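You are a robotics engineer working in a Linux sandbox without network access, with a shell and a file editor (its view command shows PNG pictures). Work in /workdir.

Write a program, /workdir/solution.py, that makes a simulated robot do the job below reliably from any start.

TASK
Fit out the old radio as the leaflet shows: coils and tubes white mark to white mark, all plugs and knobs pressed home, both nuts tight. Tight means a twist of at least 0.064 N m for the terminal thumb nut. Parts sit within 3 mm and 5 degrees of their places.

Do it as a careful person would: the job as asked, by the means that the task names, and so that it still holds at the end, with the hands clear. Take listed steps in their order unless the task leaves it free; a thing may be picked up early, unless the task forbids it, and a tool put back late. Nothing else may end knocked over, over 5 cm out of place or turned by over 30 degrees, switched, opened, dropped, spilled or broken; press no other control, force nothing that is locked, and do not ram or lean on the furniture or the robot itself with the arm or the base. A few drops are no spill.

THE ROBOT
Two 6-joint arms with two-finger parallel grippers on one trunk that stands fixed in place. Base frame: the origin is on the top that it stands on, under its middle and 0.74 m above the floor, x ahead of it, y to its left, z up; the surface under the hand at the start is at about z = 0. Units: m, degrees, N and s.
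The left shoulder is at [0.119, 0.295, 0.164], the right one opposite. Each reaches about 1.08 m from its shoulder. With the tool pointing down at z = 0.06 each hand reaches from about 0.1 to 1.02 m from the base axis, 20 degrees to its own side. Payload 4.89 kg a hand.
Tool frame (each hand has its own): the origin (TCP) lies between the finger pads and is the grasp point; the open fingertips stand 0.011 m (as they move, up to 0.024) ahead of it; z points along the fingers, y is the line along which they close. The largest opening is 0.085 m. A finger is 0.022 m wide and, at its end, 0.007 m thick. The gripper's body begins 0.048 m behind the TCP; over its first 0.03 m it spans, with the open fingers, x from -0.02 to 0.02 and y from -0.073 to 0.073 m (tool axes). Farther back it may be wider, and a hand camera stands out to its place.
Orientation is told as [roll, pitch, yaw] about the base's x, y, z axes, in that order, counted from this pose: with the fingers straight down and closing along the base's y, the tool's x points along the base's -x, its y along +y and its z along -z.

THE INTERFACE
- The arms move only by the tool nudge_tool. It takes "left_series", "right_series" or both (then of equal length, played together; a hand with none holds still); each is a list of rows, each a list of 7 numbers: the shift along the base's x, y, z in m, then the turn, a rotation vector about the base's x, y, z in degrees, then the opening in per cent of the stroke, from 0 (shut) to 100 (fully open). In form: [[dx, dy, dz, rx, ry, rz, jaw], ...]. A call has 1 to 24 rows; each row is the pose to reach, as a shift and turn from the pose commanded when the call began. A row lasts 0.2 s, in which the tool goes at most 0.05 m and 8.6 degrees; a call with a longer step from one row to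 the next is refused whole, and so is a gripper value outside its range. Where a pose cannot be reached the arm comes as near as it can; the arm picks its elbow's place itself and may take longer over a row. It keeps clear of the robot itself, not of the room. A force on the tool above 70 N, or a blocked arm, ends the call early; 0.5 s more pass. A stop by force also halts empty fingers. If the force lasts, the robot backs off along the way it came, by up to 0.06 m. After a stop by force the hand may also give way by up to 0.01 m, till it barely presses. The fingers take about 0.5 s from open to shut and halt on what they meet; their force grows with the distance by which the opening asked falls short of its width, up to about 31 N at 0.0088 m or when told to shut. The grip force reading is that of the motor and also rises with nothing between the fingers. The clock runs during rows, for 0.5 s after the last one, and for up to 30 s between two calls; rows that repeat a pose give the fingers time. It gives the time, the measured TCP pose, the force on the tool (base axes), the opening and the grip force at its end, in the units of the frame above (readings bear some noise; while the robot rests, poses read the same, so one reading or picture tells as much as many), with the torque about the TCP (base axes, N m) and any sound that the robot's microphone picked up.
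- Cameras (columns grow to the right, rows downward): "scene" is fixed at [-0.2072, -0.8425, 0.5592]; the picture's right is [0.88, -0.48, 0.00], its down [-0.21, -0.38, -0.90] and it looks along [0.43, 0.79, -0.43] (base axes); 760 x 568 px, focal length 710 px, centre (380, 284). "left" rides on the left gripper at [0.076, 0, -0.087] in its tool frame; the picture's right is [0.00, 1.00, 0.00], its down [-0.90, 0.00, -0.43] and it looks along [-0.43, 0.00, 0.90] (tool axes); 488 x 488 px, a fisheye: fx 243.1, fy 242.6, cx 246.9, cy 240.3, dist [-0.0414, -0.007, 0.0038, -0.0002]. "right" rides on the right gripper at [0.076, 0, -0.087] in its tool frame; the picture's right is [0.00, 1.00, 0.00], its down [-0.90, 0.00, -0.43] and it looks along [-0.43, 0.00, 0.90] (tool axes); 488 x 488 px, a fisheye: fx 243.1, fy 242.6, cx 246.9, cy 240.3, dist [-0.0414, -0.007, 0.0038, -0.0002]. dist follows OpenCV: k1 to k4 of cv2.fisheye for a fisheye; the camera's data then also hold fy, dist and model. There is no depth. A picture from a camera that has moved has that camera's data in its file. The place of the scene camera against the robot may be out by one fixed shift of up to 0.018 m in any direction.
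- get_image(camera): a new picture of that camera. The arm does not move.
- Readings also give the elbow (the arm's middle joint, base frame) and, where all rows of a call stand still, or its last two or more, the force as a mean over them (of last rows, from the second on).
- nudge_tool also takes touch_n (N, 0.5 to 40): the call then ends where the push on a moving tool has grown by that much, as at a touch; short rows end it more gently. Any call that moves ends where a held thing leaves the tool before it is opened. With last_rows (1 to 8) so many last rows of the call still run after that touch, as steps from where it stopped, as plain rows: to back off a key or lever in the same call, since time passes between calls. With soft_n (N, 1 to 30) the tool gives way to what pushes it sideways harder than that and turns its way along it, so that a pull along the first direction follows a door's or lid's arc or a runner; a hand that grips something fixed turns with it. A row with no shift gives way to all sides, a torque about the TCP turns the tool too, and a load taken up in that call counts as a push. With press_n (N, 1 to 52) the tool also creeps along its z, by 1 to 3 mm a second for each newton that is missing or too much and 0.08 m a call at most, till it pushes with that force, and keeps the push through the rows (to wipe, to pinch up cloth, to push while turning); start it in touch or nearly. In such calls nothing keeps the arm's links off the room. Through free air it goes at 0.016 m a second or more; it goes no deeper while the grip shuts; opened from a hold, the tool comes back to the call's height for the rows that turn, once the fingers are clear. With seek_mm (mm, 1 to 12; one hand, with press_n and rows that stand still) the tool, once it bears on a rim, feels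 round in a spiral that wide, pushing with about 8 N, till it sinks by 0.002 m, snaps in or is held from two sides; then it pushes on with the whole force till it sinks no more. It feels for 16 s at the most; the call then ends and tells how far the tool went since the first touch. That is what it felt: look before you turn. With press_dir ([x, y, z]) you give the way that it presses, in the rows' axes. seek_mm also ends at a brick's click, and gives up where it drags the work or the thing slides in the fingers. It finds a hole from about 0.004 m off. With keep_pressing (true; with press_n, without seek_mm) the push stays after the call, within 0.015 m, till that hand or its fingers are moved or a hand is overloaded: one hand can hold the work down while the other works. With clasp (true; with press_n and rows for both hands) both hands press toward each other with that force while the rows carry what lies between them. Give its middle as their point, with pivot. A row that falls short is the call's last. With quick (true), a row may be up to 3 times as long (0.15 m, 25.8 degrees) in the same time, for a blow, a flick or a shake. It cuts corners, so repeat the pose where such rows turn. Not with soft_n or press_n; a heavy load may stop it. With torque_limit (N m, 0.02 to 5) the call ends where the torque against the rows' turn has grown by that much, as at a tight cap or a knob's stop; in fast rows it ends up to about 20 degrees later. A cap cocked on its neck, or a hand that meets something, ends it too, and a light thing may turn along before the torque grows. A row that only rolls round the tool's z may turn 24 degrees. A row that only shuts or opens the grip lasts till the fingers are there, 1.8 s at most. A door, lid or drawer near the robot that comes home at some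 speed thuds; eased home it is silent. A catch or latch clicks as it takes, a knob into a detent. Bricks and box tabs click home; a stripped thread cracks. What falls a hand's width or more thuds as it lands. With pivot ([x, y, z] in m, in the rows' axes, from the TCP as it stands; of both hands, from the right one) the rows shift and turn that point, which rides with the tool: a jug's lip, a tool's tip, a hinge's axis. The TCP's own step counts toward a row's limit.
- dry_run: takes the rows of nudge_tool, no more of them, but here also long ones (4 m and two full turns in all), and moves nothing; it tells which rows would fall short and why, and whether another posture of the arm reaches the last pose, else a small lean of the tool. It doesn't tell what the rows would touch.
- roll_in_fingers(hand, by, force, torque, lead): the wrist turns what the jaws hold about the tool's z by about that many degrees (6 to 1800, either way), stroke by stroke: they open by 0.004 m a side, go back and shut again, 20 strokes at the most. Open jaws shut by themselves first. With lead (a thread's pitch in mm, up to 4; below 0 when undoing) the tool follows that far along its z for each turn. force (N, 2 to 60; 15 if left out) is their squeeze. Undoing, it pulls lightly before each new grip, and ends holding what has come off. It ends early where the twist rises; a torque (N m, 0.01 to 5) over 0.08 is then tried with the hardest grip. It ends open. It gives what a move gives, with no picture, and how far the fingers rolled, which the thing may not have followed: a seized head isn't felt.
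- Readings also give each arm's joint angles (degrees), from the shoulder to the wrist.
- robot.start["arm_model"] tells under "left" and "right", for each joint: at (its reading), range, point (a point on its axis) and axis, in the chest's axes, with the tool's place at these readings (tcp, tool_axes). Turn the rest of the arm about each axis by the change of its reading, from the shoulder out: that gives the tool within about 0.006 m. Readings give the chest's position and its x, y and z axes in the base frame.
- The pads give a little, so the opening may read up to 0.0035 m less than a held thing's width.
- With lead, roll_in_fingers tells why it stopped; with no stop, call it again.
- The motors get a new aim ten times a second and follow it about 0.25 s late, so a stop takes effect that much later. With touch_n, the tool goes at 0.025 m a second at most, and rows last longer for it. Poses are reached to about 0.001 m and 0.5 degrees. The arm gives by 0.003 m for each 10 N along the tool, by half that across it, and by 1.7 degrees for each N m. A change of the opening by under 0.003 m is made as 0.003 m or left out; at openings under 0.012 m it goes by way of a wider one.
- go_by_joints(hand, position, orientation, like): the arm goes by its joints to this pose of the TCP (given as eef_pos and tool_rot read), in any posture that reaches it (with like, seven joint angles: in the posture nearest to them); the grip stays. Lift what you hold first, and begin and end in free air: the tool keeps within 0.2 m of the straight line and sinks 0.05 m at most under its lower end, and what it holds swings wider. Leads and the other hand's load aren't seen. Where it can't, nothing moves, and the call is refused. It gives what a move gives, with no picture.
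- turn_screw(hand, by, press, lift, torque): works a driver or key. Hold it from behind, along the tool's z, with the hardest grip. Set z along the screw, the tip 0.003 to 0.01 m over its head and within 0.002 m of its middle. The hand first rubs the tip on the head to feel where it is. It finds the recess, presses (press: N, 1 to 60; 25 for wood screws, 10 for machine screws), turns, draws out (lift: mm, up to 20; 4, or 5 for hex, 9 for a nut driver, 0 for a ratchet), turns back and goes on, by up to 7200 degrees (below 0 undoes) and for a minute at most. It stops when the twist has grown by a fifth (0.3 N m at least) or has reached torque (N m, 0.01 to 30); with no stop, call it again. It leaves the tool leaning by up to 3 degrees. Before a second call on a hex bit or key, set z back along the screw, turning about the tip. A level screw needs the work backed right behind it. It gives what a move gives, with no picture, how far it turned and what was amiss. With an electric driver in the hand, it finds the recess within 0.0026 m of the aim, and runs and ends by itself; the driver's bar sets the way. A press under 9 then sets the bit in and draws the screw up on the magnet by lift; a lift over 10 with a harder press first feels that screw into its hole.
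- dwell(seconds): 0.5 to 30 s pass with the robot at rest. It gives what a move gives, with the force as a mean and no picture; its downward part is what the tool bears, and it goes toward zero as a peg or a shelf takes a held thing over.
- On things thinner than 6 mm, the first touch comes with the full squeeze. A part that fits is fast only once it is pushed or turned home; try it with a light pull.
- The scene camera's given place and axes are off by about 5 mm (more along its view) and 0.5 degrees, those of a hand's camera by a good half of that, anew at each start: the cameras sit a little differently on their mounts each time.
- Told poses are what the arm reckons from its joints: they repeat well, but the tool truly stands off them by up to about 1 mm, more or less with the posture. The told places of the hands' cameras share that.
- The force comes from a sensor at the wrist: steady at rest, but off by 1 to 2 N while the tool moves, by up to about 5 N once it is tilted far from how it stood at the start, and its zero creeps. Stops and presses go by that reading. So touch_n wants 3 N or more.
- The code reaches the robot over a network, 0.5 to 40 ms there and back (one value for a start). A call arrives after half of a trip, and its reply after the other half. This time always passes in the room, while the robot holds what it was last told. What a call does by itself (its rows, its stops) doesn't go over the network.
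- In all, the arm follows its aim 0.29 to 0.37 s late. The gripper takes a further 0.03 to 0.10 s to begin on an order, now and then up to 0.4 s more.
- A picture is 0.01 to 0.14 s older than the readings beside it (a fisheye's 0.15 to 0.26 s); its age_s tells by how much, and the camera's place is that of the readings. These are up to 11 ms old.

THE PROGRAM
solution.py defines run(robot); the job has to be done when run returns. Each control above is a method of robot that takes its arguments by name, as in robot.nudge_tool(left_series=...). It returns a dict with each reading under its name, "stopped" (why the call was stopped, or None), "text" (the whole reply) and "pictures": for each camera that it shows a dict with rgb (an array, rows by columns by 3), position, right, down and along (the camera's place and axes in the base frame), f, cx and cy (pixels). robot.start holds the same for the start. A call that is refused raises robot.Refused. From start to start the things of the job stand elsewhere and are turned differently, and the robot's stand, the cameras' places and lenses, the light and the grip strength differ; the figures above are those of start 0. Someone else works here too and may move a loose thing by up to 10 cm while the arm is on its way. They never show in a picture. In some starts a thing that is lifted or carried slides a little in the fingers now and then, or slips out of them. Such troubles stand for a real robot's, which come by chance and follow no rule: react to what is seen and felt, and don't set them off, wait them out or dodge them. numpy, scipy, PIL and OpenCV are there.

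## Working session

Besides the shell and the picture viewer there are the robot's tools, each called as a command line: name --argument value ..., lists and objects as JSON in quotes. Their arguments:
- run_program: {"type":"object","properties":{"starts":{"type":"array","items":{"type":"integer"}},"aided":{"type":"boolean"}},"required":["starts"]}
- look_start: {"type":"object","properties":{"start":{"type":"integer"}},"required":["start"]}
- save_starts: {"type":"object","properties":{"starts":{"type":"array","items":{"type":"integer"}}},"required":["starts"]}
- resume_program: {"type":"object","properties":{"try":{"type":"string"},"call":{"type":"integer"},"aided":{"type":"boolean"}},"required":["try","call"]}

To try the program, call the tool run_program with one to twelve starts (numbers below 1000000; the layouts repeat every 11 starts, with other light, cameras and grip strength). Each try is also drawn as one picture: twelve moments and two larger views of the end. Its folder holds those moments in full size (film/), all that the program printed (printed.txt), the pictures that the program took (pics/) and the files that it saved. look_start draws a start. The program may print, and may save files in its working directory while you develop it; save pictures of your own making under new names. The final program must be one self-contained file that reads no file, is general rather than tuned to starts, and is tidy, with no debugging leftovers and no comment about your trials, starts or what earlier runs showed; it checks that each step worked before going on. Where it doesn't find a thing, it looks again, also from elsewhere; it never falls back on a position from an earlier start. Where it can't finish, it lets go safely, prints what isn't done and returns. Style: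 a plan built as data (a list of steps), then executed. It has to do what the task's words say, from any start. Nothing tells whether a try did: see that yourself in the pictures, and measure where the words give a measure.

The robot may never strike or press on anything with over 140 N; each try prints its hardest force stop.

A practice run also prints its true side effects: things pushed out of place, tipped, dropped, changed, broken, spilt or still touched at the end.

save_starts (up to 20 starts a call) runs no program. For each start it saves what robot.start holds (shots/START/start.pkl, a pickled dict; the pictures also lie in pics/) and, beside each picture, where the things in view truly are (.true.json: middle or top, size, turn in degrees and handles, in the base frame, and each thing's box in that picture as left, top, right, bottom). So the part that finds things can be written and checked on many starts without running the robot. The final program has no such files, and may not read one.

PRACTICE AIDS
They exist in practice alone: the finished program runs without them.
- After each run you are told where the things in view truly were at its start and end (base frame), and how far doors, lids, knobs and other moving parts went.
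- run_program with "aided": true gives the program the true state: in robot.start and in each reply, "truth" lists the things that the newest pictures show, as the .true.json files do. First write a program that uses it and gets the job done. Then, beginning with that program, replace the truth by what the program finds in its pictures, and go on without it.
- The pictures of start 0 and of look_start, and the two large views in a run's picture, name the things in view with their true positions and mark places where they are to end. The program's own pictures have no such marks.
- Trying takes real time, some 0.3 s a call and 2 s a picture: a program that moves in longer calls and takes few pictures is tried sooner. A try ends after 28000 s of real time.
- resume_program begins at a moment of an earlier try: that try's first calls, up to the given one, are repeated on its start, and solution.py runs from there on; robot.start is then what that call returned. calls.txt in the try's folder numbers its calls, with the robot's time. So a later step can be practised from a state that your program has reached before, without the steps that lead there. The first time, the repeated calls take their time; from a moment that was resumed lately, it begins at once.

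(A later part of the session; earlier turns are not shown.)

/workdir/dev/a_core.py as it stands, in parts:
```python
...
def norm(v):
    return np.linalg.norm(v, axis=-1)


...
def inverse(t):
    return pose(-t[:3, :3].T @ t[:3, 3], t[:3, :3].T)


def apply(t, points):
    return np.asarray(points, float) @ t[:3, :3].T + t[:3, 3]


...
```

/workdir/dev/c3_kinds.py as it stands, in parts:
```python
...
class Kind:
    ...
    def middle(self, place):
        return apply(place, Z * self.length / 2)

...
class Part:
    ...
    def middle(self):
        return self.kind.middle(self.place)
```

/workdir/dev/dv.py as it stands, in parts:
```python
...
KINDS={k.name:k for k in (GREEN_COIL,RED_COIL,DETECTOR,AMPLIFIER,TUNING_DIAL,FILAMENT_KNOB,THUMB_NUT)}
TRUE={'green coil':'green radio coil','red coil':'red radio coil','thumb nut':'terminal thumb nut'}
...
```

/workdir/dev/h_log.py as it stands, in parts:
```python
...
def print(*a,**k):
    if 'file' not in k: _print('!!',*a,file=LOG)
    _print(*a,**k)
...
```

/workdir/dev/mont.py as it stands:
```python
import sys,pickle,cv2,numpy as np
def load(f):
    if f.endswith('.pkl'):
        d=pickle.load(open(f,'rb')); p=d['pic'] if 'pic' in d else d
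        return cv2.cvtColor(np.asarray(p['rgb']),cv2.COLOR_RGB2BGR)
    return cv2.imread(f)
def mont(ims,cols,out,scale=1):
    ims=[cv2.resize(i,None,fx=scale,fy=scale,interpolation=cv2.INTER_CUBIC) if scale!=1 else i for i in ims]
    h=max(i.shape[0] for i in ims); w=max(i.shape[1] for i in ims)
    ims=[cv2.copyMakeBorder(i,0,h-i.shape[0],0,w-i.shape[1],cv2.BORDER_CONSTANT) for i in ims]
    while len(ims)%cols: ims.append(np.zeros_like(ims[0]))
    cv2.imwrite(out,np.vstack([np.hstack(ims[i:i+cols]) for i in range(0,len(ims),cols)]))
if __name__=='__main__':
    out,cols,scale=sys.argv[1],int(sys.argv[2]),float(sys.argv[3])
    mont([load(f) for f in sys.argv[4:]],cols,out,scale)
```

```bash
cd /workdir; cat dev/d4_job.py
```

```text
# ---------------------------------------------------------------------------------------------
# The job
# ---------------------------------------------------------------------------------------------

SEEK, PUSH, FIRM_PUSHES = 9, (23, 28), (34, 45)  # newtons: feeling for the seat, in the fingers, on the top
TWIST, PITCH = 0.11, 0.8  # for the thumb nuts: N m and mm
RUN_DOWN = 1500, 4300  # the least and the most degrees by which a nut turns till it is tight
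ABOVE = 0.055
ATTEMPTS = 10


@dataclass(eq=False)
class Step:
    """A part of this kind is to go to `seat` in the radio's frame: `start` sets it on, `finish` makes it fast."""
    name: str
    kind: Kind
    seat: np.ndarray
    start: str
    finish: str


@dataclass
class Seated:
    """A part that stands in its seat, the hand that put it there, and how far it has been turned."""
    part: Part
    hand: str
    tool: np.ndarray
    turned: float = 0.0


def plug_step(kind, socket):
    seat = pose(np.array((*SOCKETS[socket], SOCKET_TOP)) * MM, turn(Z * -90))
    return Step(f"{kind.name} in socket {socket + 1}", kind, seat, "push", "press_home")


def knob_step(kind, shaft):
    at, _, top = DRUMS[shaft]
    return Step(f"{kind.name} on shaft {shaft + 1}", kind, pose(np.array((*at, top + 2.5)) * MM), "push", "press_home")


def nut_step(post):
    seat = pose(np.array((*POSTS[post], COLLAR_TOP)) * MM)
    return Step(f"thumb nut on terminal {post + 1}", THUMB_NUT, seat, "set_on", "tighten")


PLAN = [
    plug_step(GREEN_COIL, 0),
    plug_step(RED_COIL, 2),
    plug_step(DETECTOR, 3),
    plug_step(AMPLIFIER, 1),
    plug_step(AMPLIFIER, 4),
    plug_step(AMPLIFIER, 5),
    knob_step(TUNING_DIAL, 0),
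    knob_step(TUNING_DIAL, 1),
    knob_step(FILAMENT_KNOB, 2),
    nut_step(0),
    nut_step(1),
]


class Job:
    """Works through the steps of a plan, checking each one and trying again where it has to."""

    def __init__(self, robot, plan):
        self.body = Body(robot, Room())
        self.scene = Scene(self.body)
        self.handler = Handler(self.body, self.scene)
        self.to_do, self.seated, self.doubts = list(plan), None, 0

    def wanted(self):
        return [step.kind for step in self.to_do]

    def seat_options(self, step, hand, grip, yaws):
        """The turns of a part about its seat that the hand has room for, best first, each with its way."""
        options = []
        for yaw in yaws:
            tool = self.scene.radio @ spun(step.seat, yaw) @ inverse(grip)
            way = [shifted(tool, ABOVE * Z), tool]
            way += [spun(tool, swing) for swing in (-150, 0, 150)] if step.finish == "tighten" else []
            leeway = self.body.leeway(hand, way, step.kind.width * MM + 0.01, ["radio"])
            if leeway > -0.003:
                options.append((apart(self.body.aim[hand], tool)[1] - 20000 * min(leeway, 0.015), yaw, way))
        return [option[1:] for option in sorted(options, key=lambda option: option[0])]

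    def fetch(self, step):
        """Pick up a part for the step. A plug is picked up by the hand that will not fit it."""
        grip = inverse(top_grip(step.kind))
        fitters = [hand for hand in HANDS if len(self.seat_options(step, hand, grip, range(0, 360, 15))) > 1]
        self.handler.suitable = [other(hand) if step.kind.base else hand for hand in fitters] or HANDS
        self.handler.pick(step.kind, self.wanted())

    def check_grip(self, view):
        """See in the hand's own view whether the part still sits in the fingers as it did."""
        hold = self.handler.hold
        if hold.kind.base:
            grip, support = self.handler.refit([view], [0.003, 0.0003, 0.002, 4, 4, 0])
            if support > 0.35 and norm((hold.kind.tip(grip) - hold.kind.tip(hold.grip))[:2]) > 0.0025 + 0.002 * self.doubts:
                hold.stage, hold.grip, self.doubts = "inspect", grip, self.doubts + 1
                raise Trouble("it has moved in the fingers")
        else:
            grip, support = self.handler.refit([view], [0.002, 0.0002, 0.001, 0, 2, 0])
            if support > 0.3 and apart(grip, hold.grip)[0] > 0.0012:
                hold.grip = grip

    def fit(self, step):
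        """Carry the held part over its seat, look, and set it on."""
        body, scene, hold = self.body, self.scene, self.handler.hold
        hand, kind = hold.hand, hold.kind
        options = self.seat_options(step, hand, hold.grip, [0] if kind.base else range(0, 360, 15))
        if not options:
            hold.stage = "hand back" if kind.base else "lay down"
            return
        yaw, way = options[0]
        body.travel(hand, way[0], way[1:])
        view = scene.look(hand)
        if not scene.refit_radio(view):
            scene.find_radio()
            raise Trouble("the radio is not where it was seen")
        self.check_grip(view)
        tool = scene.radio @ spun(step.seat, yaw) @ inverse(hold.grip)
        hold.stage, body.heard = "inspect" if kind.base else "lay down", ""
        try:
            body.settle(hand, shifted(tool, 0.02 * Z), kind.tip(hold.grip))
            getattr(self, step.start)(step, hand, tool)
        finally:
            if self.handler.hold:
                body.glide(hand, shifted(body.aim[hand], 0.04 * Z), 0.04)

    def leave(self, step, hand, tool):
        """From now on the held part counts as standing in its seat."""
        self.handler.give_up()
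        self.seated = Seated(Part(step.kind, self.scene.radio @ step.seat), hand, tool)
        self.scene.add(self.seated.part, self.scene.fitted)

    def done(self, step):
        self.to_do.remove(step)
        self.seated = None

    def withdraw(self, hand, width):
        """Open the fingers a little and lift them off the part."""
        self.body.grip(hand, max(self.body.gap(hand), width + 0.009))
        self.body.glide(hand, shifted(self.body.aim[hand], HOVER * Z))

    def push(self, step, hand, tool):
        """Push a plug or a knob onto its seat; `tool` is where the hand is when it is home."""
        body, plug = self.body, bool(step.kind.base)
        force = float(np.clip(body.squeeze(hand), *PUSH))
        left = body.feel(hand, tool, 5, 0.01)
        for seek in (left > 0.005 and not plug, True):
            if seek:
                body.press(hand, SEEK, seek_mm=3)
            left = body.sink(hand, force, tool[2, 3])
            if body.snapped() or left < 0.007:
                break
        home = body.snapped() and left < 0.006
        if not home and (left > 0.008 or (plug and not body.held_down(hand))):
            raise Trouble("it does not go on its seat")
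        self.leave(step, hand, tool)
        if home:
            self.done(step)
        self.withdraw(hand, step.kind.width * MM)

    def press_home(self, step):
        """Press on the top of the seated part with the shut fingers; returns whether it went home."""
        body, hand = self.body, self.seated.hand
        top = apply(self.seated.part.place, Z * (step.kind.length + finger_reach(0)))
        tool = frame(top, -Z, self.seated.tool[:3, 0])
        body.travel(hand, shifted(tool, 0.04 * Z), [tool])
        body.grip(hand, 0)
        body.settle(hand, shifted(tool, 0.015 * Z))
        body.feel(hand, shifted(tool, -0.004 * Z), 5, 0.015)
        for force in FIRM_PUSHES:
            left = body.sink(hand, force, top[2])
            if body.snapped():
                break
        body.glide(hand, shifted(tool, 0.04 * Z))
        return -0.004 < left < (0.0035 if body.snapped() else 0.002)

    def set_on(self, step, hand, tool):
        """Set a nut on its post; `tool` is where the hand is when the nut is tight."""
        body, hold = self.body, self.handler.hold
        left = body.feel(hand, tool, 4, 0.008)
        for way in ({"soft_n": 2}, {"seek_mm": 3}):
            if left > 0.0065:
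                left = body.press(hand, SEEK, **way) - tool[2, 3]
        if left < 0.002:
            hold.grip = hold.kind.reversed(hold.grip)
            raise Trouble("its thread does not catch, so it is turned over")
        if left > 0.0095:
            raise Trouble("it does not go on its post")
        self.leave(step, hand, tool)

    def return_to_seat(self, step):
        """Bring the open fingers round the seated part again, unless they are there."""
        body, hand, tool = self.body, self.seated.hand, shifted(self.seated.tool, 0.004 * Z)
        if apart(body.tool(hand), tool)[0] > 0.012:
            body.grip(hand, step.kind.width * MM + 0.014)
            body.travel(hand, shifted(tool, ABOVE * Z), [tool])
            body.settle(hand, shifted(tool, 0.04 * Z))
            body.feel(hand, tool)

    def tighten(self, step):
        """Turn the seated nut till the twist is there twice in a row; returns whether it has run down."""
        seated, stops = self.seated, 0
        self.return_to_seat(step)
        for _ in range(10):
            turned, stopped = self.body.roll(seated.hand, 720, PITCH, torque=TWIST)
            seated.turned += turned
            stops = stops + 1 if "rose to the torque" in stopped else 0
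            if stops == 2 or seated.turned > RUN_DOWN[1]:
                break
        tight = stops == 2 and seated.turned > RUN_DOWN[0]
        if tight:
            self.withdraw(seated.hand, step.kind.width * MM)
        return tight

    def take_back(self, step):
        """Take a part that cannot be made fast off its seat again."""
        body, handler, seated, kind = self.body, self.handler, self.seated, step.kind
        self.return_to_seat(step)
        there = handler.shut(seated.hand, kind.width * MM)
        for _ in range(5):
            if not (there and step.finish == "tighten" and body.held_down(seated.hand)):
                break
            seated.turned -= abs(body.roll(seated.hand, -720, -PITCH, torque=2 * TWIST)[0])
            body.grip(seated.hand, 0)
        if body.slide(seated.hand, shifted(body.aim[seated.hand], 0.04 * Z), 0.02, touch_n=30):
            self.withdraw(seated.hand, kind.width * MM)
            raise Trouble("it neither goes home nor comes off")
        self.scene.forget(seated.part)
        self.seated = None
        if there:
            handler.note(seated.hand, kind, inverse(top_grip(kind)), "inspect" if kind.base else "lay down")
        else:
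            handler.lost_at = seated.part.place
        raise Trouble("it did not go home")

    def advance(self, step):
        """Do the next thing that the step needs."""
        handler = self.handler
        handler.notice_loss()
        if not self.scene.surveyed:
            self.scene.survey(self.wanted())
        elif self.seated:
            if getattr(self, step.finish)(step):
                self.done(step)
            else:
                self.take_back(step)
        elif handler.hold is None:
            self.fetch(step)
        elif handler.hold.stage == "fit":
            self.fit(step)
        else:
            getattr(handler, handler.hold.stage.replace(" ", "_"))()

    def carry_out(self, step):
        """Returns whether the step was done."""
        setbacks, self.doubts, self.handler.failed = 0, 0, []
        for _ in range(6 * ATTEMPTS):
            try:
                self.advance(step)
            except Trouble as trouble:
                print(f"{step.name}: {trouble}")
                setbacks += 1
            if step not in self.to_do or setbacks == ATTEMPTS:
                break
        return step not in self.to_do

    def clear_away(self):
        """Lay down what is still held and raise both hands."""
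        handler = self.handler
        for _ in range(4):
            try:
                handler.notice_loss()
                if handler.hold and handler.hold.kind.base and handler.hold.stage in ("inspect", "fit", "hand back"):
                    handler.hand_back()
                if handler.hold:
                    handler.lay_down()
                for hand in HANDS:
                    self.body.park(hand)
                return
            except Trouble as trouble:
                print(f"Clearing away: {trouble}")


def run(robot):
    job = Job(robot, PLAN)
    for step in PLAN:
        if not job.carry_out(step):
            break
    job.clear_away()
    for step in job.to_do:
        print(f"Not done: {step.name}")
    if not job.to_do:
        print("The radio is fitted out.")
```

```bash
cd /workdir; cat dev/c4_chart.py dev/c5_fallen.py
```

```text
# ---------------------------------------------------------------------------------------------
# Finding things on the bench
# ---------------------------------------------------------------------------------------------

CELL = 0.002


def hues(rgb):
    level = np.log(rgb + np.float32(4))
    return level - level[..., 1:2] * np.float32((1, 0, 1))


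def mat_hue(views):
    """The mat's colour for one camera: the commonest one in front of the robot."""
    points = np.mgrid[0.1:0.55:0.01, -0.5:0.5:0.01, 0:1].reshape(3, -1).T
    seen = []
    for view in views:
        local = apply(inverse(view.place()), points)
        seen.append(hues(view.sample(view.rgb, view.pixels(local[view.sees(local)])))[:, [0, 2, 1]])
    seen = np.vstack(seen)
    hue = np.median(seen, 0)
    for width in (0.15, 0.08):
        hue = np.median(seen[norm(seen[:, :2] - hue[:2]) < width], 0)
    return hue


class Chart:
    """Views laid flat on a level plane and merged: for each tint, how well each cell matches it."""

    def __init__(self, views, mats, height, low, high):
        self.low = np.array(low, float)
        xs, ys = (np.arange(a, b, CELL, dtype=np.float32) for a, b in zip(low, high))
        self.points = np.stack(np.broadcast_arrays(xs[:, None], ys[None], np.float32(height)), -1)
        self.tints = {name: np.zeros(self.points.shape[:2], np.float32) for name in TINTS}
        total = np.full(self.points.shape[:2], 1e-9, np.float32)
        for view in views:
            local = apply(inverse(view.place()), self.points).astype(np.float32)
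            seen = view.sees(local)
            colour = hues(view.sample(view.rgb, view.pixels(local)))[..., [0, 2, 1]] - np.float32(mats[view.hand])
            plain = np.float32(seen & (norm(colour[..., :2]) < 0.11) & (abs(colour[..., 2]) < 0.8))[..., None]
            blurred = cv2.GaussianBlur(np.concatenate([colour * plain, plain], -1), (0, 0), 12)
            colour -= blurred[..., :3] / (blurred[..., 3:] + 0.01)
            distance = norm(local)
            steepness = (view.place()[2, 3] - height) / distance
            weight = np.float32(seen * np.maximum(steepness, 0) ** 8 / distance ** 2)
            total += weight
            for name in TINTS:
                self.tints[name] += weight * likeness(colour, name)
        for tint in self.tints.values():
            tint /= total
        self.seen = total > 1e-3
        self.tints["thing"] = self.seen - self.tints["mat"]

    def erase(self, solids):
        """Blank out the cells under the solids."""
        for solid in solids:
            level = self.points * (1, 1, 0) + Z * solid.place[2, 3]
            covered = solid.distance(level) < 0.002
            for name, tint in self.tints.items():
                tint[covered] = 0.6 * (name == "mat")

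    def matches(self, look, angles=(0,), count=6, least=0.35):
        """The best places for a look: score, middle and angle of each."""
        u, v = np.mgrid[-120:121, -120:121] * CELL / MM
        half = int(max(np.hypot(u, v)[region(u, v)].max() for _, region, _ in look) * MM / CELL) + 1
        u, v = np.mgrid[-half:half + 1, -half:half + 1] * CELL / MM
        best, best_angle = np.zeros((2, *self.seen.shape), np.float32)
        for angle in angles:
            cos, sin = np.cos(np.radians(angle)), np.sin(np.radians(angle))
            kernels = {}
            for name, region, weight in look:
                inside = region(u * cos + v * sin, v * cos - u * sin)
                kernels[name] = kernels.get(name, 0) + np.float32(inside * weight / inside.sum())
            score = sum(cv2.filter2D(self.tints[name], -1, kernel, borderType=cv2.BORDER_CONSTANT)
                        for name, kernel in kernels.items())
            best_angle[score > best] = angle
            best = np.maximum(best, score)
        cells = np.argwhere((best == ndimage.maximum_filter(best, 13)) & (best > least))
        found = [(float(best[i, j]), self.low + CELL * np.array([i, j]), float(best_angle[i, j])) for i, j in cells]
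        return sorted(found, key=lambda match: -match[0])[:count]


def best_views(views, point, count):
    """The views that show a point best."""
    shown = [(norm(local), i) for i, view in enumerate(views)
             for local in [apply(inverse(view.place()), point)] if view.sees(local)]
    return [views[i] for _, i in sorted(shown)[:count]]


def fit_resting(kind, place, views):
    """Fit a part that rests on the mat. One end of a plug may lie on something; only several views tell."""
    if not kind.base:
        return fit(kind.shape, place, views, [0.005, 0.005, 0.0005, 0, 0, 0], (5, 4, 3, 2, 1.5))[:2]
    if len(views) > 1:
        place = fit(kind.shape, place, views, [0.004, 0.005, 0.005, 8, 5, 0], (4, 3, 2, 1.5))[0]
        level = kind.resting(kind.middle(place), heading(place[:3, 2]))
        rise = BELLY * (place[2, 2] - level[2, 2])
        rise *= abs(rise) > 0.0035
        place = frame(level[:3, 3] + Z * max(-rise, 0), level[:3, 2] + Z * rise / BELLY, Z)
    return fit(kind.shape, place, views, [0.0005, 0.005, 0.005, 8, 0.7, 0], (6, 4, 3, 2, 1.5))[:2]


def find_board(chart, views, shape, look):
    """The pose of a flat thing that stands on the bench, or None."""
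    fits = []
    for score, middle, angle in chart.matches(look, range(0, 180, 3), 2, 0.5):
        near = best_views(views, (*middle, 0.02), 4)
        for half_turn in (0, 180):
            place = pose((*middle, 0), turn(Z * (angle + half_turn)))
            place, support, _ = fit(shape, place, near, [0.006, 0.006, 0.0003, 0, 0, 3], (5, 4, 3, 2, 1.5))
            fits.append((score + support, support, place))
    _, support, place = max(fits, key=lambda entry: entry[0], default=(0, 0, None))
    return place if support > 0.28 else None


def hunt_radio(place, view):
    """The radio's pose as a single view shows it, if that is within a finger's width of `place`."""
    starts = [shifted(place, (x, y, 0)) for x, y in itertools.product((0, -0.008, 0.008), repeat=2)]
    fits = [fit(RADIO, start, [view], [0.006] * 3 + [0.2, 0.2, 1], (6, 4, 3, 2, 1.5))[:2] for start in starts]
    return max(fits, key=lambda entry: entry[1])


def find_parts(chart, views, kind):
    """What may be parts of a kind, each with its merit, the surest first."""
    found = []
    for score, middle, angle in chart.matches(kind.look, range(0, 360, 12) if kind.base else (0,), 6, 0.45):
        place = kind.resting(middle, angle)
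        place, support = fit_resting(kind, place, best_views(views, kind.middle(place), 4))
        found.append((score + support, Part(kind, place)))
    return sorted(found, key=lambda entry: -entry[0])


# ---------------------------------------------------------------------------------------------
# Finding a part that has fallen, however it lies
# ---------------------------------------------------------------------------------------------

TILTS = (0, 15, 30, 45, 60, 75, 88, 102, 116, 131, 148, 165, 180)


class Evidence:
    """What a view says for a kind of part: how clearly edges run in eight directions, and its tints."""

    def __init__(self, view, mat, kind):
        self.view, self.kind = view, kind
        across, down = (cv2.Sobel(view.tone, cv2.CV_32F, *order, scale=1 / 8) for order in ((1, 0), (0, 1)))
        layers = []
        for angle in np.arange(8) * np.pi / 8:
            cos, sin = float(np.cos(angle)), float(np.sin(angle))
            strength = norm(down * cos - across * sin) - 1.5 * norm(across * cos + down * sin)
            strength = cv2.dilate(np.clip(strength / 0.45 - 0.2, 0, 1), np.ones((3, 3)))
            layers.append(cv2.GaussianBlur(strength, (0, 0), 0.8))
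        colour = hues(cv2.GaussianBlur(view.rgb, (0, 0), 0.8))[..., [0, 2, 1]] - np.float32(mat)
        self.paint = kind.paint()
        layers += [np.sqrt(likeness(colour, tint)) for tint, _ in self.paint]
        inside = norm(np.moveaxis(np.indices(view.depth.shape), 0, -1) - view.middle[::-1]) < 0.48 * len(view.depth)
        self.layers = np.where(inside & (view.depth > 5), layers, 0.3)

    def read(self, layer, points, shifts):
        pixels = self.view.pixels(apply(inverse(self.view.place()), shifts[:, None] + points))
        pixels = np.clip(np.round(pixels).astype(int), 0, len(self.view.depth) - 1)
        return self.layers[layer, pixels[..., 1], pixels[..., 0]].sum(1) / max(len(points), 1)

    def edges(self, place, shifts):
        """How well the part's edges show, for each shift of it from `place`."""
        relative = inverse(self.view.place()) @ shifted(place, shifts.mean(0))
        edges = self.kind.shape.edges(inverse(relative)[:3, 3])
        edges = edges[::len(edges) // 30 + 1]
        ends = [self.view.pixels(apply(relative, edges[:, :3] + step * edges[:, 3:6])) for step in (0, 1e-4)]
        direction = np.round(np.arctan2(*(ends[1] - ends[0]).T[::-1]) * 8 / np.pi).astype(int) % 8
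        return self.read(direction, apply(place, edges[:, :3]), shifts)

    def colour(self, place, shifts=np.zeros((1, 3))):
        """The same for its colours, most of which a plug hides when it is seen end-on."""
        found = np.mean([self.read(8 + i, apply(place, points), shifts) for i, (_, points) in enumerate(self.paint)], 0)
        hidden = place[2, 2] ** 4 * bool(self.kind.base)
        return 0.5 * (found + hidden * (0.6 - found))


def relief(solids, points):
    """The height of the solids over level points."""
    heights = np.zeros(points.shape[:-1])
    for solid in solids:
        middle, span = solid.place[:3, 3], abs(solid.place[:3, :3]) @ solid.half
        under = (abs(points - middle)[..., :2] < span[:2]).all(-1)
        levels = middle[2] + np.linspace(-span[2], span[2], 30)
        inside = solid.distance(points[under][:, None] * (1, 1, 0) + levels[:, None] * Z) < 1e-6
        heights[under] = np.maximum(heights[under], (inside * levels).max(1, initial=0))
    return heights


def oddness(kind, place):
    """What speaks against a part lying at such a tilt."""
    return abs(angle_between(place[:3, 2], Z) - kind.tilt) / 1200


def attitudes(kind):
    """Poses about the part's middle in all the ways that it may lie."""
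    for tilt in TILTS:
        if tilt >= 45 if kind.base else tilt < 90 or not kind.reversible:
            count = int((24 if kind.base else 14) * np.sin(np.radians(tilt))) + 1
            for angle in np.arange(count) * 360 / count:
                axes = turn(Z * angle) @ turn(Y * tilt)
                yield pose(-axes[:, 2] * kind.length / 2, axes)


def guess_fallen(kind, chart, evidence, solids, count=40):
    """Let the part down in every attitude wherever the mat is covered; returns the likeliest poses."""
    ground = ndimage.minimum_filter(relief(solids, chart.points), 3)
    cells = 2 * np.argwhere(ndimage.maximum_filter(chart.tints["thing"], 7)[::2, ::2] > 0.6)
    tiles, found = cells // 40 @ (100, 1), []
    for tile in np.unique(tiles):
        some = cells[tiles == tile]
        spots = chart.points[tuple(some.T)] * (1, 1, 0)
        near = [evidence[view] for view in best_views(list(evidence), spots.mean(0), 4)
                if norm((view.place()[:3, 3] - spots.mean(0))[:2]) < 0.24]
        for place in attitudes(kind) if len(near) > 1 else ():
            skin = apply(place, kind.skin)
            under = np.clip(some[:, None] + np.round(skin[:, :2] / CELL).astype(int), 0, np.array(ground.shape) - 1)
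            shifts = spots + Z * (ground[under[..., 0], under[..., 1]] - skin[:, 2]).max(1)[:, None]
            score = np.mean([seen.edges(place, shifts) + seen.colour(place, shifts) for seen in near], 0)
            found += [(score[i] - oddness(kind, place), shifted(place, shifts[i])) for i in np.argsort(-score)[:3]]
    guesses = []
    for _, place in sorted(found, key=lambda entry: -entry[0]):
        rivals = [angle_between(place[:3, 2], known[:3, 2]) for known in guesses
                  if norm(kind.middle(place) - kind.middle(known)) < 0.012]
        if len(rivals) < 3 and min(rivals, default=180) > 35:
            guesses.append(place)
        if len(guesses) == count:
            break
    return guesses


def judge_fallen(kind, place, evidence, solids):
    """Fit a guess to the views; returns its merit and its pose. It has to touch something and pierce nothing."""
    views = best_views(list(evidence), kind.middle(place), 4)
    if len(views) < 2:
        return 0.0, place
    place, support, _ = fit(kind.shape, place, views, [0.004] * 3 + [10, 10, 0], (5, 4, 3, 2, 1.5, 1.5))
    points = apply(place, kind.skin)
    gap = min(points[:, 2].min(), solid_gap(solids, np.pad(points, ((0, 0), (0, 1)))))
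    colour = np.mean([evidence[view].colour(place) for view in views])
    return support + colour - oddness(kind, place) - 60 * max(abs(gap) - 0.002, 0), place
```

```bash
cd /workdir; cat dev/h_log.py dev/x_util.py dev/e9.py dev/s5.py dev/s6.py dev/dv.py dev/lg.sh dev/ed.py
```

```text
import sys, os, traceback
LOG=open('log.txt','w',buffering=1); STATE={}
def log(*a): print(*a,file=LOG)
def chain(n=2):
    f=sys._getframe(n); out=[]
    while f and f.f_code.co_name!='carry_out' and len(out)<9:
        if f.f_code.co_name not in ('call','follow','advance','<listcomp>','run','run0','wrapped','slide','<module>'): out.append(f.f_code.co_name)
        f=f.f_back
    return '.'.join(out[::-1])
def r1(v,k=1): return np.round(np.array(v,float),k).tolist()
class Proxy:
    def __init__(s,robot): s.robot=robot; s.n=0; s.start=robot.start; s.Refused=robot.Refused; s.truth=robot.start.get('truth'); s.t0=time.time()
    def __getattr__(s,name):
        def wrapped(**kw):
            r=getattr(s.robot,name)(**kw); s.n+=1; c=chain(); job=STATE.get('job')
            if name=='get_image':
                h=kw['camera']; b=job.body; pic=dict(r['pictures'][h]); pic['rgb']=cv2.imencode('.png',np.asarray(pic['rgb'],np.uint8))[1]
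                hold=job.handler.hold; sc=job.scene
                os.makedirs('v',exist_ok=True)
                pickle.dump({'pic':pic,'hand':h,'tool':{k:b.tool(k) for k in HANDS},'gap':{k:b.gap(k) for k in HANDS},'joints':{k:b.joints(k) for k in HANDS},'truth':r.get('truth'),'tag':c,'mounts':dict(sc.mounts),'mats':dict(sc.mats),'radio':sc.radio,'holder':sc.holder,
                  'hold':hold and (hold.hand,hold.kind.name,hold.grip,hold.stage),'loose':[(p.kind.name,p.place) for p in sc.loose],'fitted':[(p.kind.name,p.place) for p in sc.fitted]},open(f'v/{s.n:04d}.pkl','wb'))
                s.truth=r.get('truth'); log(s.n,c,'IMG',h); return r
            h=kw.get('hand') or ('left' if 'left_series' in kw else 'right')
            o={k:v for k,v in kw.items() if not k.endswith('series') and k!='hand'}
            ex={k:v for k,v in r.items() if k not in ('text','pictures','truth','stopped') and not k.startswith(('left_','right_','chest','time','stopped in')) and 'allow a turn' not in k and v is not None}
            notes=[l for l in r['text'].split('\n') if not l.startswith(('left_','right_','chest','time','stopped in','heard','truth')) and 'allow a turn' not in l]
            log(s.n,c,h[0],f"t={r['time_s']}",r1(np.array(r[h+'_eef_pos'])*1000),r[h+'_tool_rot'],'F',r[h+'_force'],'g',round(r[h+'_finger_gap']*1000,1),r[h+'_grip_force'],o or '',('STOP '+r['stopped'][:110]) if r['stopped'] else '',r.get('heard') or '',' | '.join(notes)[:500])
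            return r
        return wrapped
_fit=fit
def fit(shape,place,views,sigma,*a,**k):
    r=_fit(shape,place,views,sigma,*a,**k); c=chain()
    if 'find_parts' not in c and 'find_board' not in c:
        d=inverse(place)@r[0]; log('   fit',c,f'sup {r[1]:.2f}','d',r1(d[:3,3]*1000),r1(turn_vector(d[:3,:3])),'cam',r1(r[2]*[1e3,1e3,1e3,1,1,1],2) if abs(r[2]).max()>1e-7 else '')
    return r
_carry=Job.carry_out
def carry_out(self,step):
    log('=====',step.name,'wall',round(time.time()-self.body.robot.t0)); return _carry(self,step)
Job.carry_out=carry_out
_init=Job.__init__
def init(self,robot,plan): _init(self,robot,plan); STATE['job']=self
Job.__init__=init
_print=print
def print(*a,**k):
    if 'file' not in k: _print('!!',*a,file=LOG)
    _print(*a,**k)
_approach=Handler.approach
def approach(self,g):
    log('   grasp',g.part.kind.name,g.hand,'direct' if g.direct else 'INDIRECT','at',r1(g.part.middle*1000),'tilt',round(angle_between(g.tool[:3,2],-Z)),'w',round(g.width*1000,1),'spare',g.spare); return _approach(self,g)
Handler.approach=approach
_note=Handler.note
def note(self,hand,kind,grip,stage):
    log('   hold',hand,kind.name,stage,r1(grip[:3,3]*1000),'axis',r1(grip[:3,2],3),'x',round(heading(grip[:3,0]),1)); _note(self,hand,kind,grip,stage)
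Handler.note=note
for _n in ('push','set_on'):
    def _w(f):
        def wrapped(self,step,hand,tool): log('   home tool',r1(tool[:3,3]*1000)); return f(self,step,hand,tool)
        return wrapped
    setattr(Job,_n,_w(getattr(Job,_n)))
run0=run
def run(robot):
    p=Proxy(robot)
    try: run0(p)
    except Exception: log(traceback.format_exc()); raise
    _print('wall',round(time.time()-p.t0),'sim',STATE['job'].body.state['time_s'],'calls',p.n)

import pickle, time
def truth_room(robot):
    room=Room(); things={}
    for t in robot.start['truth']:
        things.setdefault(t['name'],[])
        if not any(u['centre']==t['centre'] for u in things[t['name']]): things[t['name']].append(t)
    for n,ts in things.items():
        for i,t in enumerate(ts):
            c=np.array(t['centre']); R=turn(Z*t['yaw']); s=np.array(t['size'])
            if n=='leaflet':
                T=pose((c[0],c[1],0),R)@pose((0,-0.0965,0),turn(X*60))
                room.solids[n]=[Solid(T@pose((0,0.153,-0.04)),(0.21,0.153,0.04))]
            elif t['tilt']>45:
                room.solids[f'{n}{i}']=[Solid(pose(c,R@turn(X*90)),s/2,True)]
            else: room.solids[f'{n}{i}']=[Solid(pose(c,R),s/2)]
    return room,things
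def snap(b,h,name,**extra):
    b.rest(h,1)
    r=b.robot.get_image(camera=h)
    pickle.dump({'pic':r['pictures'][h],'hand':h,'tool':{k:b.tool(k) for k in HANDS},'gap':{k:b.gap(k) for k in HANDS},'truth':r.get('truth'),**extra},open(f'{name}.pkl','wb'))
    return r
def viewing(target,dist,az,tilt,roll=0):
    """tool pose whose camera looks at target; az: where the camera stands, tilt from vertical"""
    back=turn(Z*az)@turn(Y*tilt)@Z
    cam=frame(np.asarray(target)+back*dist,-back,turn(Z*az)@-Y)
    cam=spun(cam,roll)@pose(axes=turn(X*-10))
    return cam@inverse(CAMERA_MOUNT)
def show(b,h,tag=''):
    s=b.state; d,a=apart(b.aim[h],b.tool(h))
    print(tag,h,'t',s['time_s'],'pos',s[h+'_eef_pos'],'rot',s[h+'_tool_rot'],'F',s[h+'_force'],'T',s[h+'_wrist_torque'],'gap',s[h+'_finger_gap'],s[h+'_grip_force'],'err',((b.tool(h)-b.aim[h])[:3,3]*1000).round(1),round(a,2),(s['stopped'] or '')[:50],flush=True)
def look(b,h,mounts,name=None,**extra):
    r=b.robot.get_image(camera=h); pic=r['pictures'][h]
    tools={k:b.tool(k) for k in HANDS}
    if name: pickle.dump({'pic':pic,'hand':h,'tool':tools,'gap':{k:b.gap(k) for k in HANDS},'joints':{k:b.joints(k) for k in HANDS},'truth':r.get('truth'),**extra},open(f'{name}.pkl','wb'))
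    balls=np.vstack([np.concatenate(b.arms[k].balls(b.joints(k),b.gap(k)),1)[0] for k in HANDS])
    v=View(pic,h,tools,balls,mounts); v.truth=r.get('truth'); return v
def extra(b):
    print('   ',{k:v for k,v in b.state.items() if k not in ('text','pictures','truth') and not k.startswith(('left_','right_','chest','time')) and 'allow a turn' not in k and v is not None},flush=True)
class Resumed:
    def __init__(s,robot):
        s.robot=robot; s.Refused=robot.Refused
        s.start={**pickle.load(open('/workdir/shots/0/start.pkl','rb')),**robot.start}
    def __getattr__(s,n): return getattr(s.robot,n)
def mm(b,h,tag,ref=(0,0,0)):
    s=b.state; print(tag,np.round((np.array(s[h+'_eef_pos']))*1000-ref,1),s[h+'_tool_rot'],'F',s[h+'_force'],'T',s[h+'_wrist_torque'],'g',round(s[h+'_finger_gap']*1000,1),s.get('heard') or '',(s['stopped'] or '')[27:90],flush=True)

import random
def run0(robot):
    job=Job(robot,PLAN); b,sc,H=job.body,job.scene,job.handler
    rnd=random.Random(int(abs(robot.start['left_eef_pos'][0])*1e4)+int(robot.start['pictures']['scene']['rgb'].sum()))
    sc.survey(job.wanted())
    nfit=rnd.choice([0,1,2,3]); steps=list(PLAN); order=steps[:6]; rnd.shuffle(order)
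    for st in order[:nfit]: job.carry_out(st)
    rest=list(job.to_do); rnd.shuffle(rest); flag={}
    ofollow=Body.follow
    def follow(self,hand,poses,**opt):
        if flag.get('hand')==hand and len(poses)>2:
            flag.clear(); poses=poses[:CALL_ROWS]; k=rnd.randrange(1,len(poses)); base=self.aim[hand]; rows=[]
            for i,t in enumerate(poses[:k+2]):
                rows.append([float(v) for v in (*(t[:3,3]-base[:3,3]),*turn_vector(t[:3,:3]@base[:3,:3].T),0 if i<k else min(100,100*(self.gap(hand)+0.02)/STROKE))])
            self.call('nudge_tool',**{hand+'_series':rows}); self.aim[hand]=self.tool(hand); self.jaw[hand]=self.gap(hand)
            raise Trouble('dropped')
        return ofollow(self,hand,poses,**opt)
    Body.follow=follow
    for st in rest:
        log('=====',st.name,'drop')
        try:
            H.failed=[]; H.lost_at=None
            if sc.missing([st.kind]): continue
            job.fetch(st); flag['hand']=hand=H.hold.hand
            job.advance(st)
        except Trouble as t:
            if str(t)!='dropped':
                print(st.name,t); flag.clear()
                if H.hold: H.let_go(0.02)
                continue
        at=b.tool(hand)[:3,3]; H.give_up(); b.call('dwell',seconds=2)
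        x,y=np.clip(at[0],0.16,0.47),np.clip(at[1],-0.52,0.42)
        sc.watch([(x,y-0.06),(x+0.02,y+0.06)])
        T=[t for t in robot.truth if t['name']=={'green coil':'green radio coil','red coil':'red radio coil','thumb nut':'terminal thumb nut'}.get(st.kind.name,st.kind.name)]
        known=[p.middle for p in sc.loose+sc.fitted]+getattr(job,'gone',[])
        T=[t for t in T if min([norm(np.array(t['centre'])-m) for m in known],default=1)>0.015]
        if not T: _print(st.kind.name,'from',at.round(2),'not seen',b.heard); continue
        t=T[0]; c=np.array(t['centre']); job.gone=getattr(job,'gone',[])+[c]
        loc=apply(inverse(sc.radio),c); on=abs(loc[0])<0.18 and abs(loc[1])<0.088
        _print(st.kind.name,'from',at.round(2),'at',c,'tilt',t['tilt'],'RADIO' if on else '',b.heard); b.heard=''
        log('   dropped',st.kind.name,c.tolist(),t['tilt'],t['yaw'],on)
        sc.room.solids[str(c)]=[Solid(pose(c),np.full(3,max(t['size'])/2))]
        x,y=np.clip(c[0],0.16,0.47),np.clip(c[1],-0.52,0.42)
        sc.watch([(x-0.05,y),(x+0.06,y)],90)
from dv import *
def grip_starts(grip):
    pinch=pose(apply(grip,Z*((0.012*Z-grip[:3,3])@grip[:3,2])))
    return [shifted(pinch@pose(axes=turn(Y*a))@inverse(pinch)@grip,(dx,0,0)) for a in (0,7,-7,15,-15) for dx in (0,0.005,-0.005)]
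run='017_start44'
for ns in ((103,106,109,112,115,118),(145,148,151,154,157,160),(191,194,197,200,203,206),(267,270,273,276,279,282)):
    vs=[lv(f'/workdir/runs/{run}/v/{n:04d}.pkl') for n in ns]; hand,kn,grip,_=vs[0].D['hold']; k=KINDS[kn]; slack=[0.0015]*3+[0.1]*3
    def f(g): return fit(k.shape,g,vs,[0.003,0.003,0.004,4,4,0],(8,5,3,2,1.5),hand,slack)[:2]
    def show(tag,g,s): print(tag,f'{s:.2f}',(g[:3,3]*1000).round(1),g[:3,2].round(3))
    show('prior',grip,0); g=grip
    for i in range(3): t=time.time(); g,s=f(g); show('iter',g,s)
    print(time.time()-t)
    for st in grip_starts(centred(grip))[::3]: show('  multi',*f(st))
from dv import *
run='017_start44'; ims=[]
vs=[lv(f'/workdir/runs/{run}/v/{n:04d}.pkl') for n in (103,106,109,112,115,118,121,124,128)]; hand,kn,grip,_=vs[0].D['hold']; k=KINDS[kn]; slack=[0.0015]*3+[0.1]*3
g2=lv(f'/workdir/runs/{run}/v/0170.pkl').D['hold'][2]; g1=vs[-1].D['hold'][2]
g,s,_=fit(k.shape,g2,vs[:6],[0.003,0.003,0.004,4,4,0],(8,5,3,2,1.5),hand,slack); print(s,g[:3,3],g[:3,2])
for v in vs:
    t=[t for t in v.D['truth'] if 'ampl' in t['name'] and t['centre'][2]>0.06]
    g,s,_=fit(k.shape,g1,[v],[0.003,0.003,0.004,4,4,0],(5,3,2,1.5),hand)
    print(v.name,round(s,2),[(apply(inverse(v.tools[hand]),np.array(u['centre']))*1000).round(1) for u in t],(k.middle(g1)*1000).round(1))
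    ims.append(draw(v,[(k.shape,g1)],carrier=hand,scale=2,half=130))
mont(ims,3,'/workdir/pics/m1.png')
import sys,glob,os,pickle,time; sys.path.insert(0,'/workdir/dev')
from mont import load,mont
exec(''.join(open(f).read() for f in sorted(glob.glob('/workdir/dev/[a-d]_*.py')+glob.glob('/workdir/dev/[a-d][0-9]_*.py'),key=lambda f:os.path.basename(f).replace('_','0'))))
np.set_printoptions(suppress=True,linewidth=200,precision=4)
START=pickle.load(open('/workdir/shots/0/start.pkl','rb')); ARMS={h:Arm(h,START) for h in HANDS}
def mounts6():
    G=pickle.load(open('/workdir/dev/G6.pkl','rb'))
    return {h:CAMERA_MOUNT@pose(np.array([G[h+k] for k in 'xyz'])/1000,turn([G[h+k] for k in 'abc'])) for h in HANDS}
def loadview(f,mounts):
    D=pickle.load(open(f,'rb'))
    balls=[]
    for h in HANDS:
        q=D['joints'][h] if 'joints' in D else ARMS[h].solve(D['tool'][h])
        if q is not None: balls.append(np.concatenate(ARMS[h].balls(q,D['gap'][h]),1)[0])
    v=View(D['pic'],D['hand'],D['tool'],np.vstack(balls),mounts); v.D=D; v.name=os.path.basename(f)[:-4]
    return v
def draw(v,items,carrier=None,scale=4,half=60,centre=None,mask=False,gain=1.0):
    cam=inverse(v.place(carrier)); o=np.clip(v.rgb[...,::-1]*gain,0,255).astype(np.uint8).copy()
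    if mask: o[v.depth<5]=o[v.depth<5]//2+np.array([70,0,0],np.uint8)
    o=cv2.resize(o,None,fx=scale,fy=scale,interpolation=cv2.INTER_CUBIC); c=None
    for shape,T in items:
        rel=cam@T; e=shape.edges(inverse(rel)[:3,3]); L=apply(rel,e[:,:3]); ok=v.sees(L); uv=v.pixels(L)
        if c is None: c=(uv.min(0)+uv.max(0))/2
        for u,k in zip(uv,ok): cv2.circle(o,tuple(np.round(((u+0.5)*scale-0.5)*16).astype(int)),12,(255,255,0) if k else (255,0,255),-1,cv2.LINE_AA,4)
    if half is None: return o
    c=np.clip(c if centre is None else centre,half,487-half); x,y=(np.array(c)*scale).astype(int); h=int(half*scale)
    return o[y-h:y+h,x-h:x+h]
KINDS={k.name:k for k in (GREEN_COIL,RED_COIL,DETECTOR,AMPLIFIER,TUNING_DIAL,FILAMENT_KNOB,THUMB_NUT)}
TRUE={'green coil':'green radio coil','red coil':'red radio coil','thumb nut':'terminal thumb nut'}
def lv(f):
    D=pickle.load(open(f,'rb')); D['pic']['rgb']=cv2.imdecode(D['pic']['rgb'],1)
    balls=np.vstack([np.concatenate(ARMS[h].balls(D['joints'][h],D['gap'][h]),1)[0] for h in HANDS])
    v=View(D['pic'],D['hand'],D['tool'],balls,D['mounts']); v.D=D; v.name=os.path.basename(f)[:-4]; return v
def tags(run,pat):
    return [f'/workdir/runs/{run}/v/{int(l.split()[0]):04d}.pkl' for l in open(f'/workdir/runs/{run}/log.txt') if ' IMG ' in l and pat in l.split()[1]]
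#!/bin/bash
# lg.sh run from to
awk -v a=$2 -v b=$3 '/^[0-9]+ /{n=$1} n>=a&&n<=b' /workdir/runs/$1/log.txt | grep -v -E 'look.rest|inspect.spin|inspect.look' | sed -e 's/approach.approach/approach/; s/fetch.pick/pick/; s/STOP stopped in row/STOP/; s/(\(left\|right\) hand)//; s/the force on the tool changed by as much as was asked.*/touch/; s/; the commanded pose is now th[a-z ]*//; s/head pan, tilt: [^]]*]//' | cut -c1-${4:-250}
def sub(f,a,b):
    s=open(f).read(); assert s.count(a)==1,(f,a,s.count(a)); open(f,'w').write(s.replace(a,b))
```

```bash
cd /workdir/dev; cat > s7.py <<'E'
from dv import *
for run in sorted(glob.glob('/workdir/runs/01[5-7]_*')):
    last=None
    for f in sorted(glob.glob(run+'/v/*.pkl')):
        D=pickle.load(open(f,'rb'))
        if not D['hold'] or not D['truth']: last=None; continue
        hand,kn,grip,stage=D['hold']; k=KINDS[kn]
        T=[apply(inverse(D['tool'][hand]),np.array(t['centre'])) for t in D['truth'] if t['name']==TRUE.get(kn,kn)]
        if not T: continue
        c=min(T,key=lambda c:norm(c-k.middle(grip)))
        if norm(c-k.middle(grip))>0.04: continue
        if last is not None and last[0]==(hand,kn) and norm(c-last[1])>0.0022:
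            print(os.path.basename(run),last[2],os.path.basename(f)[:4],kn,D['tag'][-30:],((c-last[1])*1000).round(1),'g',(-D['tool'][hand][2,:3]).round(1))
        last=((hand,kn),c,os.path.basename(f)[:4])
E
python3 s7.py; ls ../runs | tail -45 | tr '\n' ' '
```

```text
016_start33 0154 0157 red coil inspect.show.look [-2.2  0.4  0.9] g [0.3 0.6 0.7]
016_start33 0311 0315 amplifier tube hand_over.look [ 1.2 -0.4  1.9] g [ 0.7 -0.   0.7]
016_start33 0332 0335 amplifier tube inspect.show.look [ 0.4 -2.  -1.3] g [-0.2 -0.7  0.7]
016_start35 0398 0402 amplifier tube hand_over.look [ 0.  -0.1  2.4] g [0.7 0.  0.7]
016_start41 0158 0163 red coil fit.look [2.3 0.3 0.4] g [-0.  0.  1.]
016_start42 0145 0162 green coil inspect.show.look [-0.6 -0.4 -2.3] g [0.1 0.7 0.7]
016_start42 0277 0296 green coil inspect.show.look [-2.3  1.5 -2.8] g [0.1 0.7 0.7]
017_start44 0109 0112 amplifier tube inspect.show.look [ 1.2 -0.2  4.6] g [-0.1 -0.7  0.7]
017_start44 0166 0170 amplifier tube fit.look [1.1 0.6 2.9] g [ 0.1 -0.1  1. ]
017_start44 0170 0191 amplifier tube inspect.show.look [ 3.3 -0.4 -4.2] g [0.1 0.7 0.7]
017_start45 0091 0094 green coil inspect.show.look [-2.4  0.2  0.1] g [0.3 0.7 0.7]
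017_start46 0227 0230 amplifier tube inspect.show.look [ 1.4 -1.2 -1.4] g [0.3 0.7 0.7]
017_start54 0093 0099 green coil fit.look [2.3 0.7 0.9] g [-0.  0.  1.]
010_start19 010_start20 010_start21 011_start0 011_start1 011_start3 011_start7 011_start8 011_start9 012_start22 012_start23 012_start24 012_start25 012_start26 012_start27 012_start28 012_start29 012_start30 012_start31 012_start32 013_start29 014_start29 015_start29 015_start32 016_start33 016_start34 016_start35 016_start36 016_start37 016_start39 016_start40 016_start41 016_start42 016_start43 017_start44 017_start45 017_start46 017_start47 017_start48 017_start49 017_start50 017_start51 017_start52 017_start53 017_start54 
```

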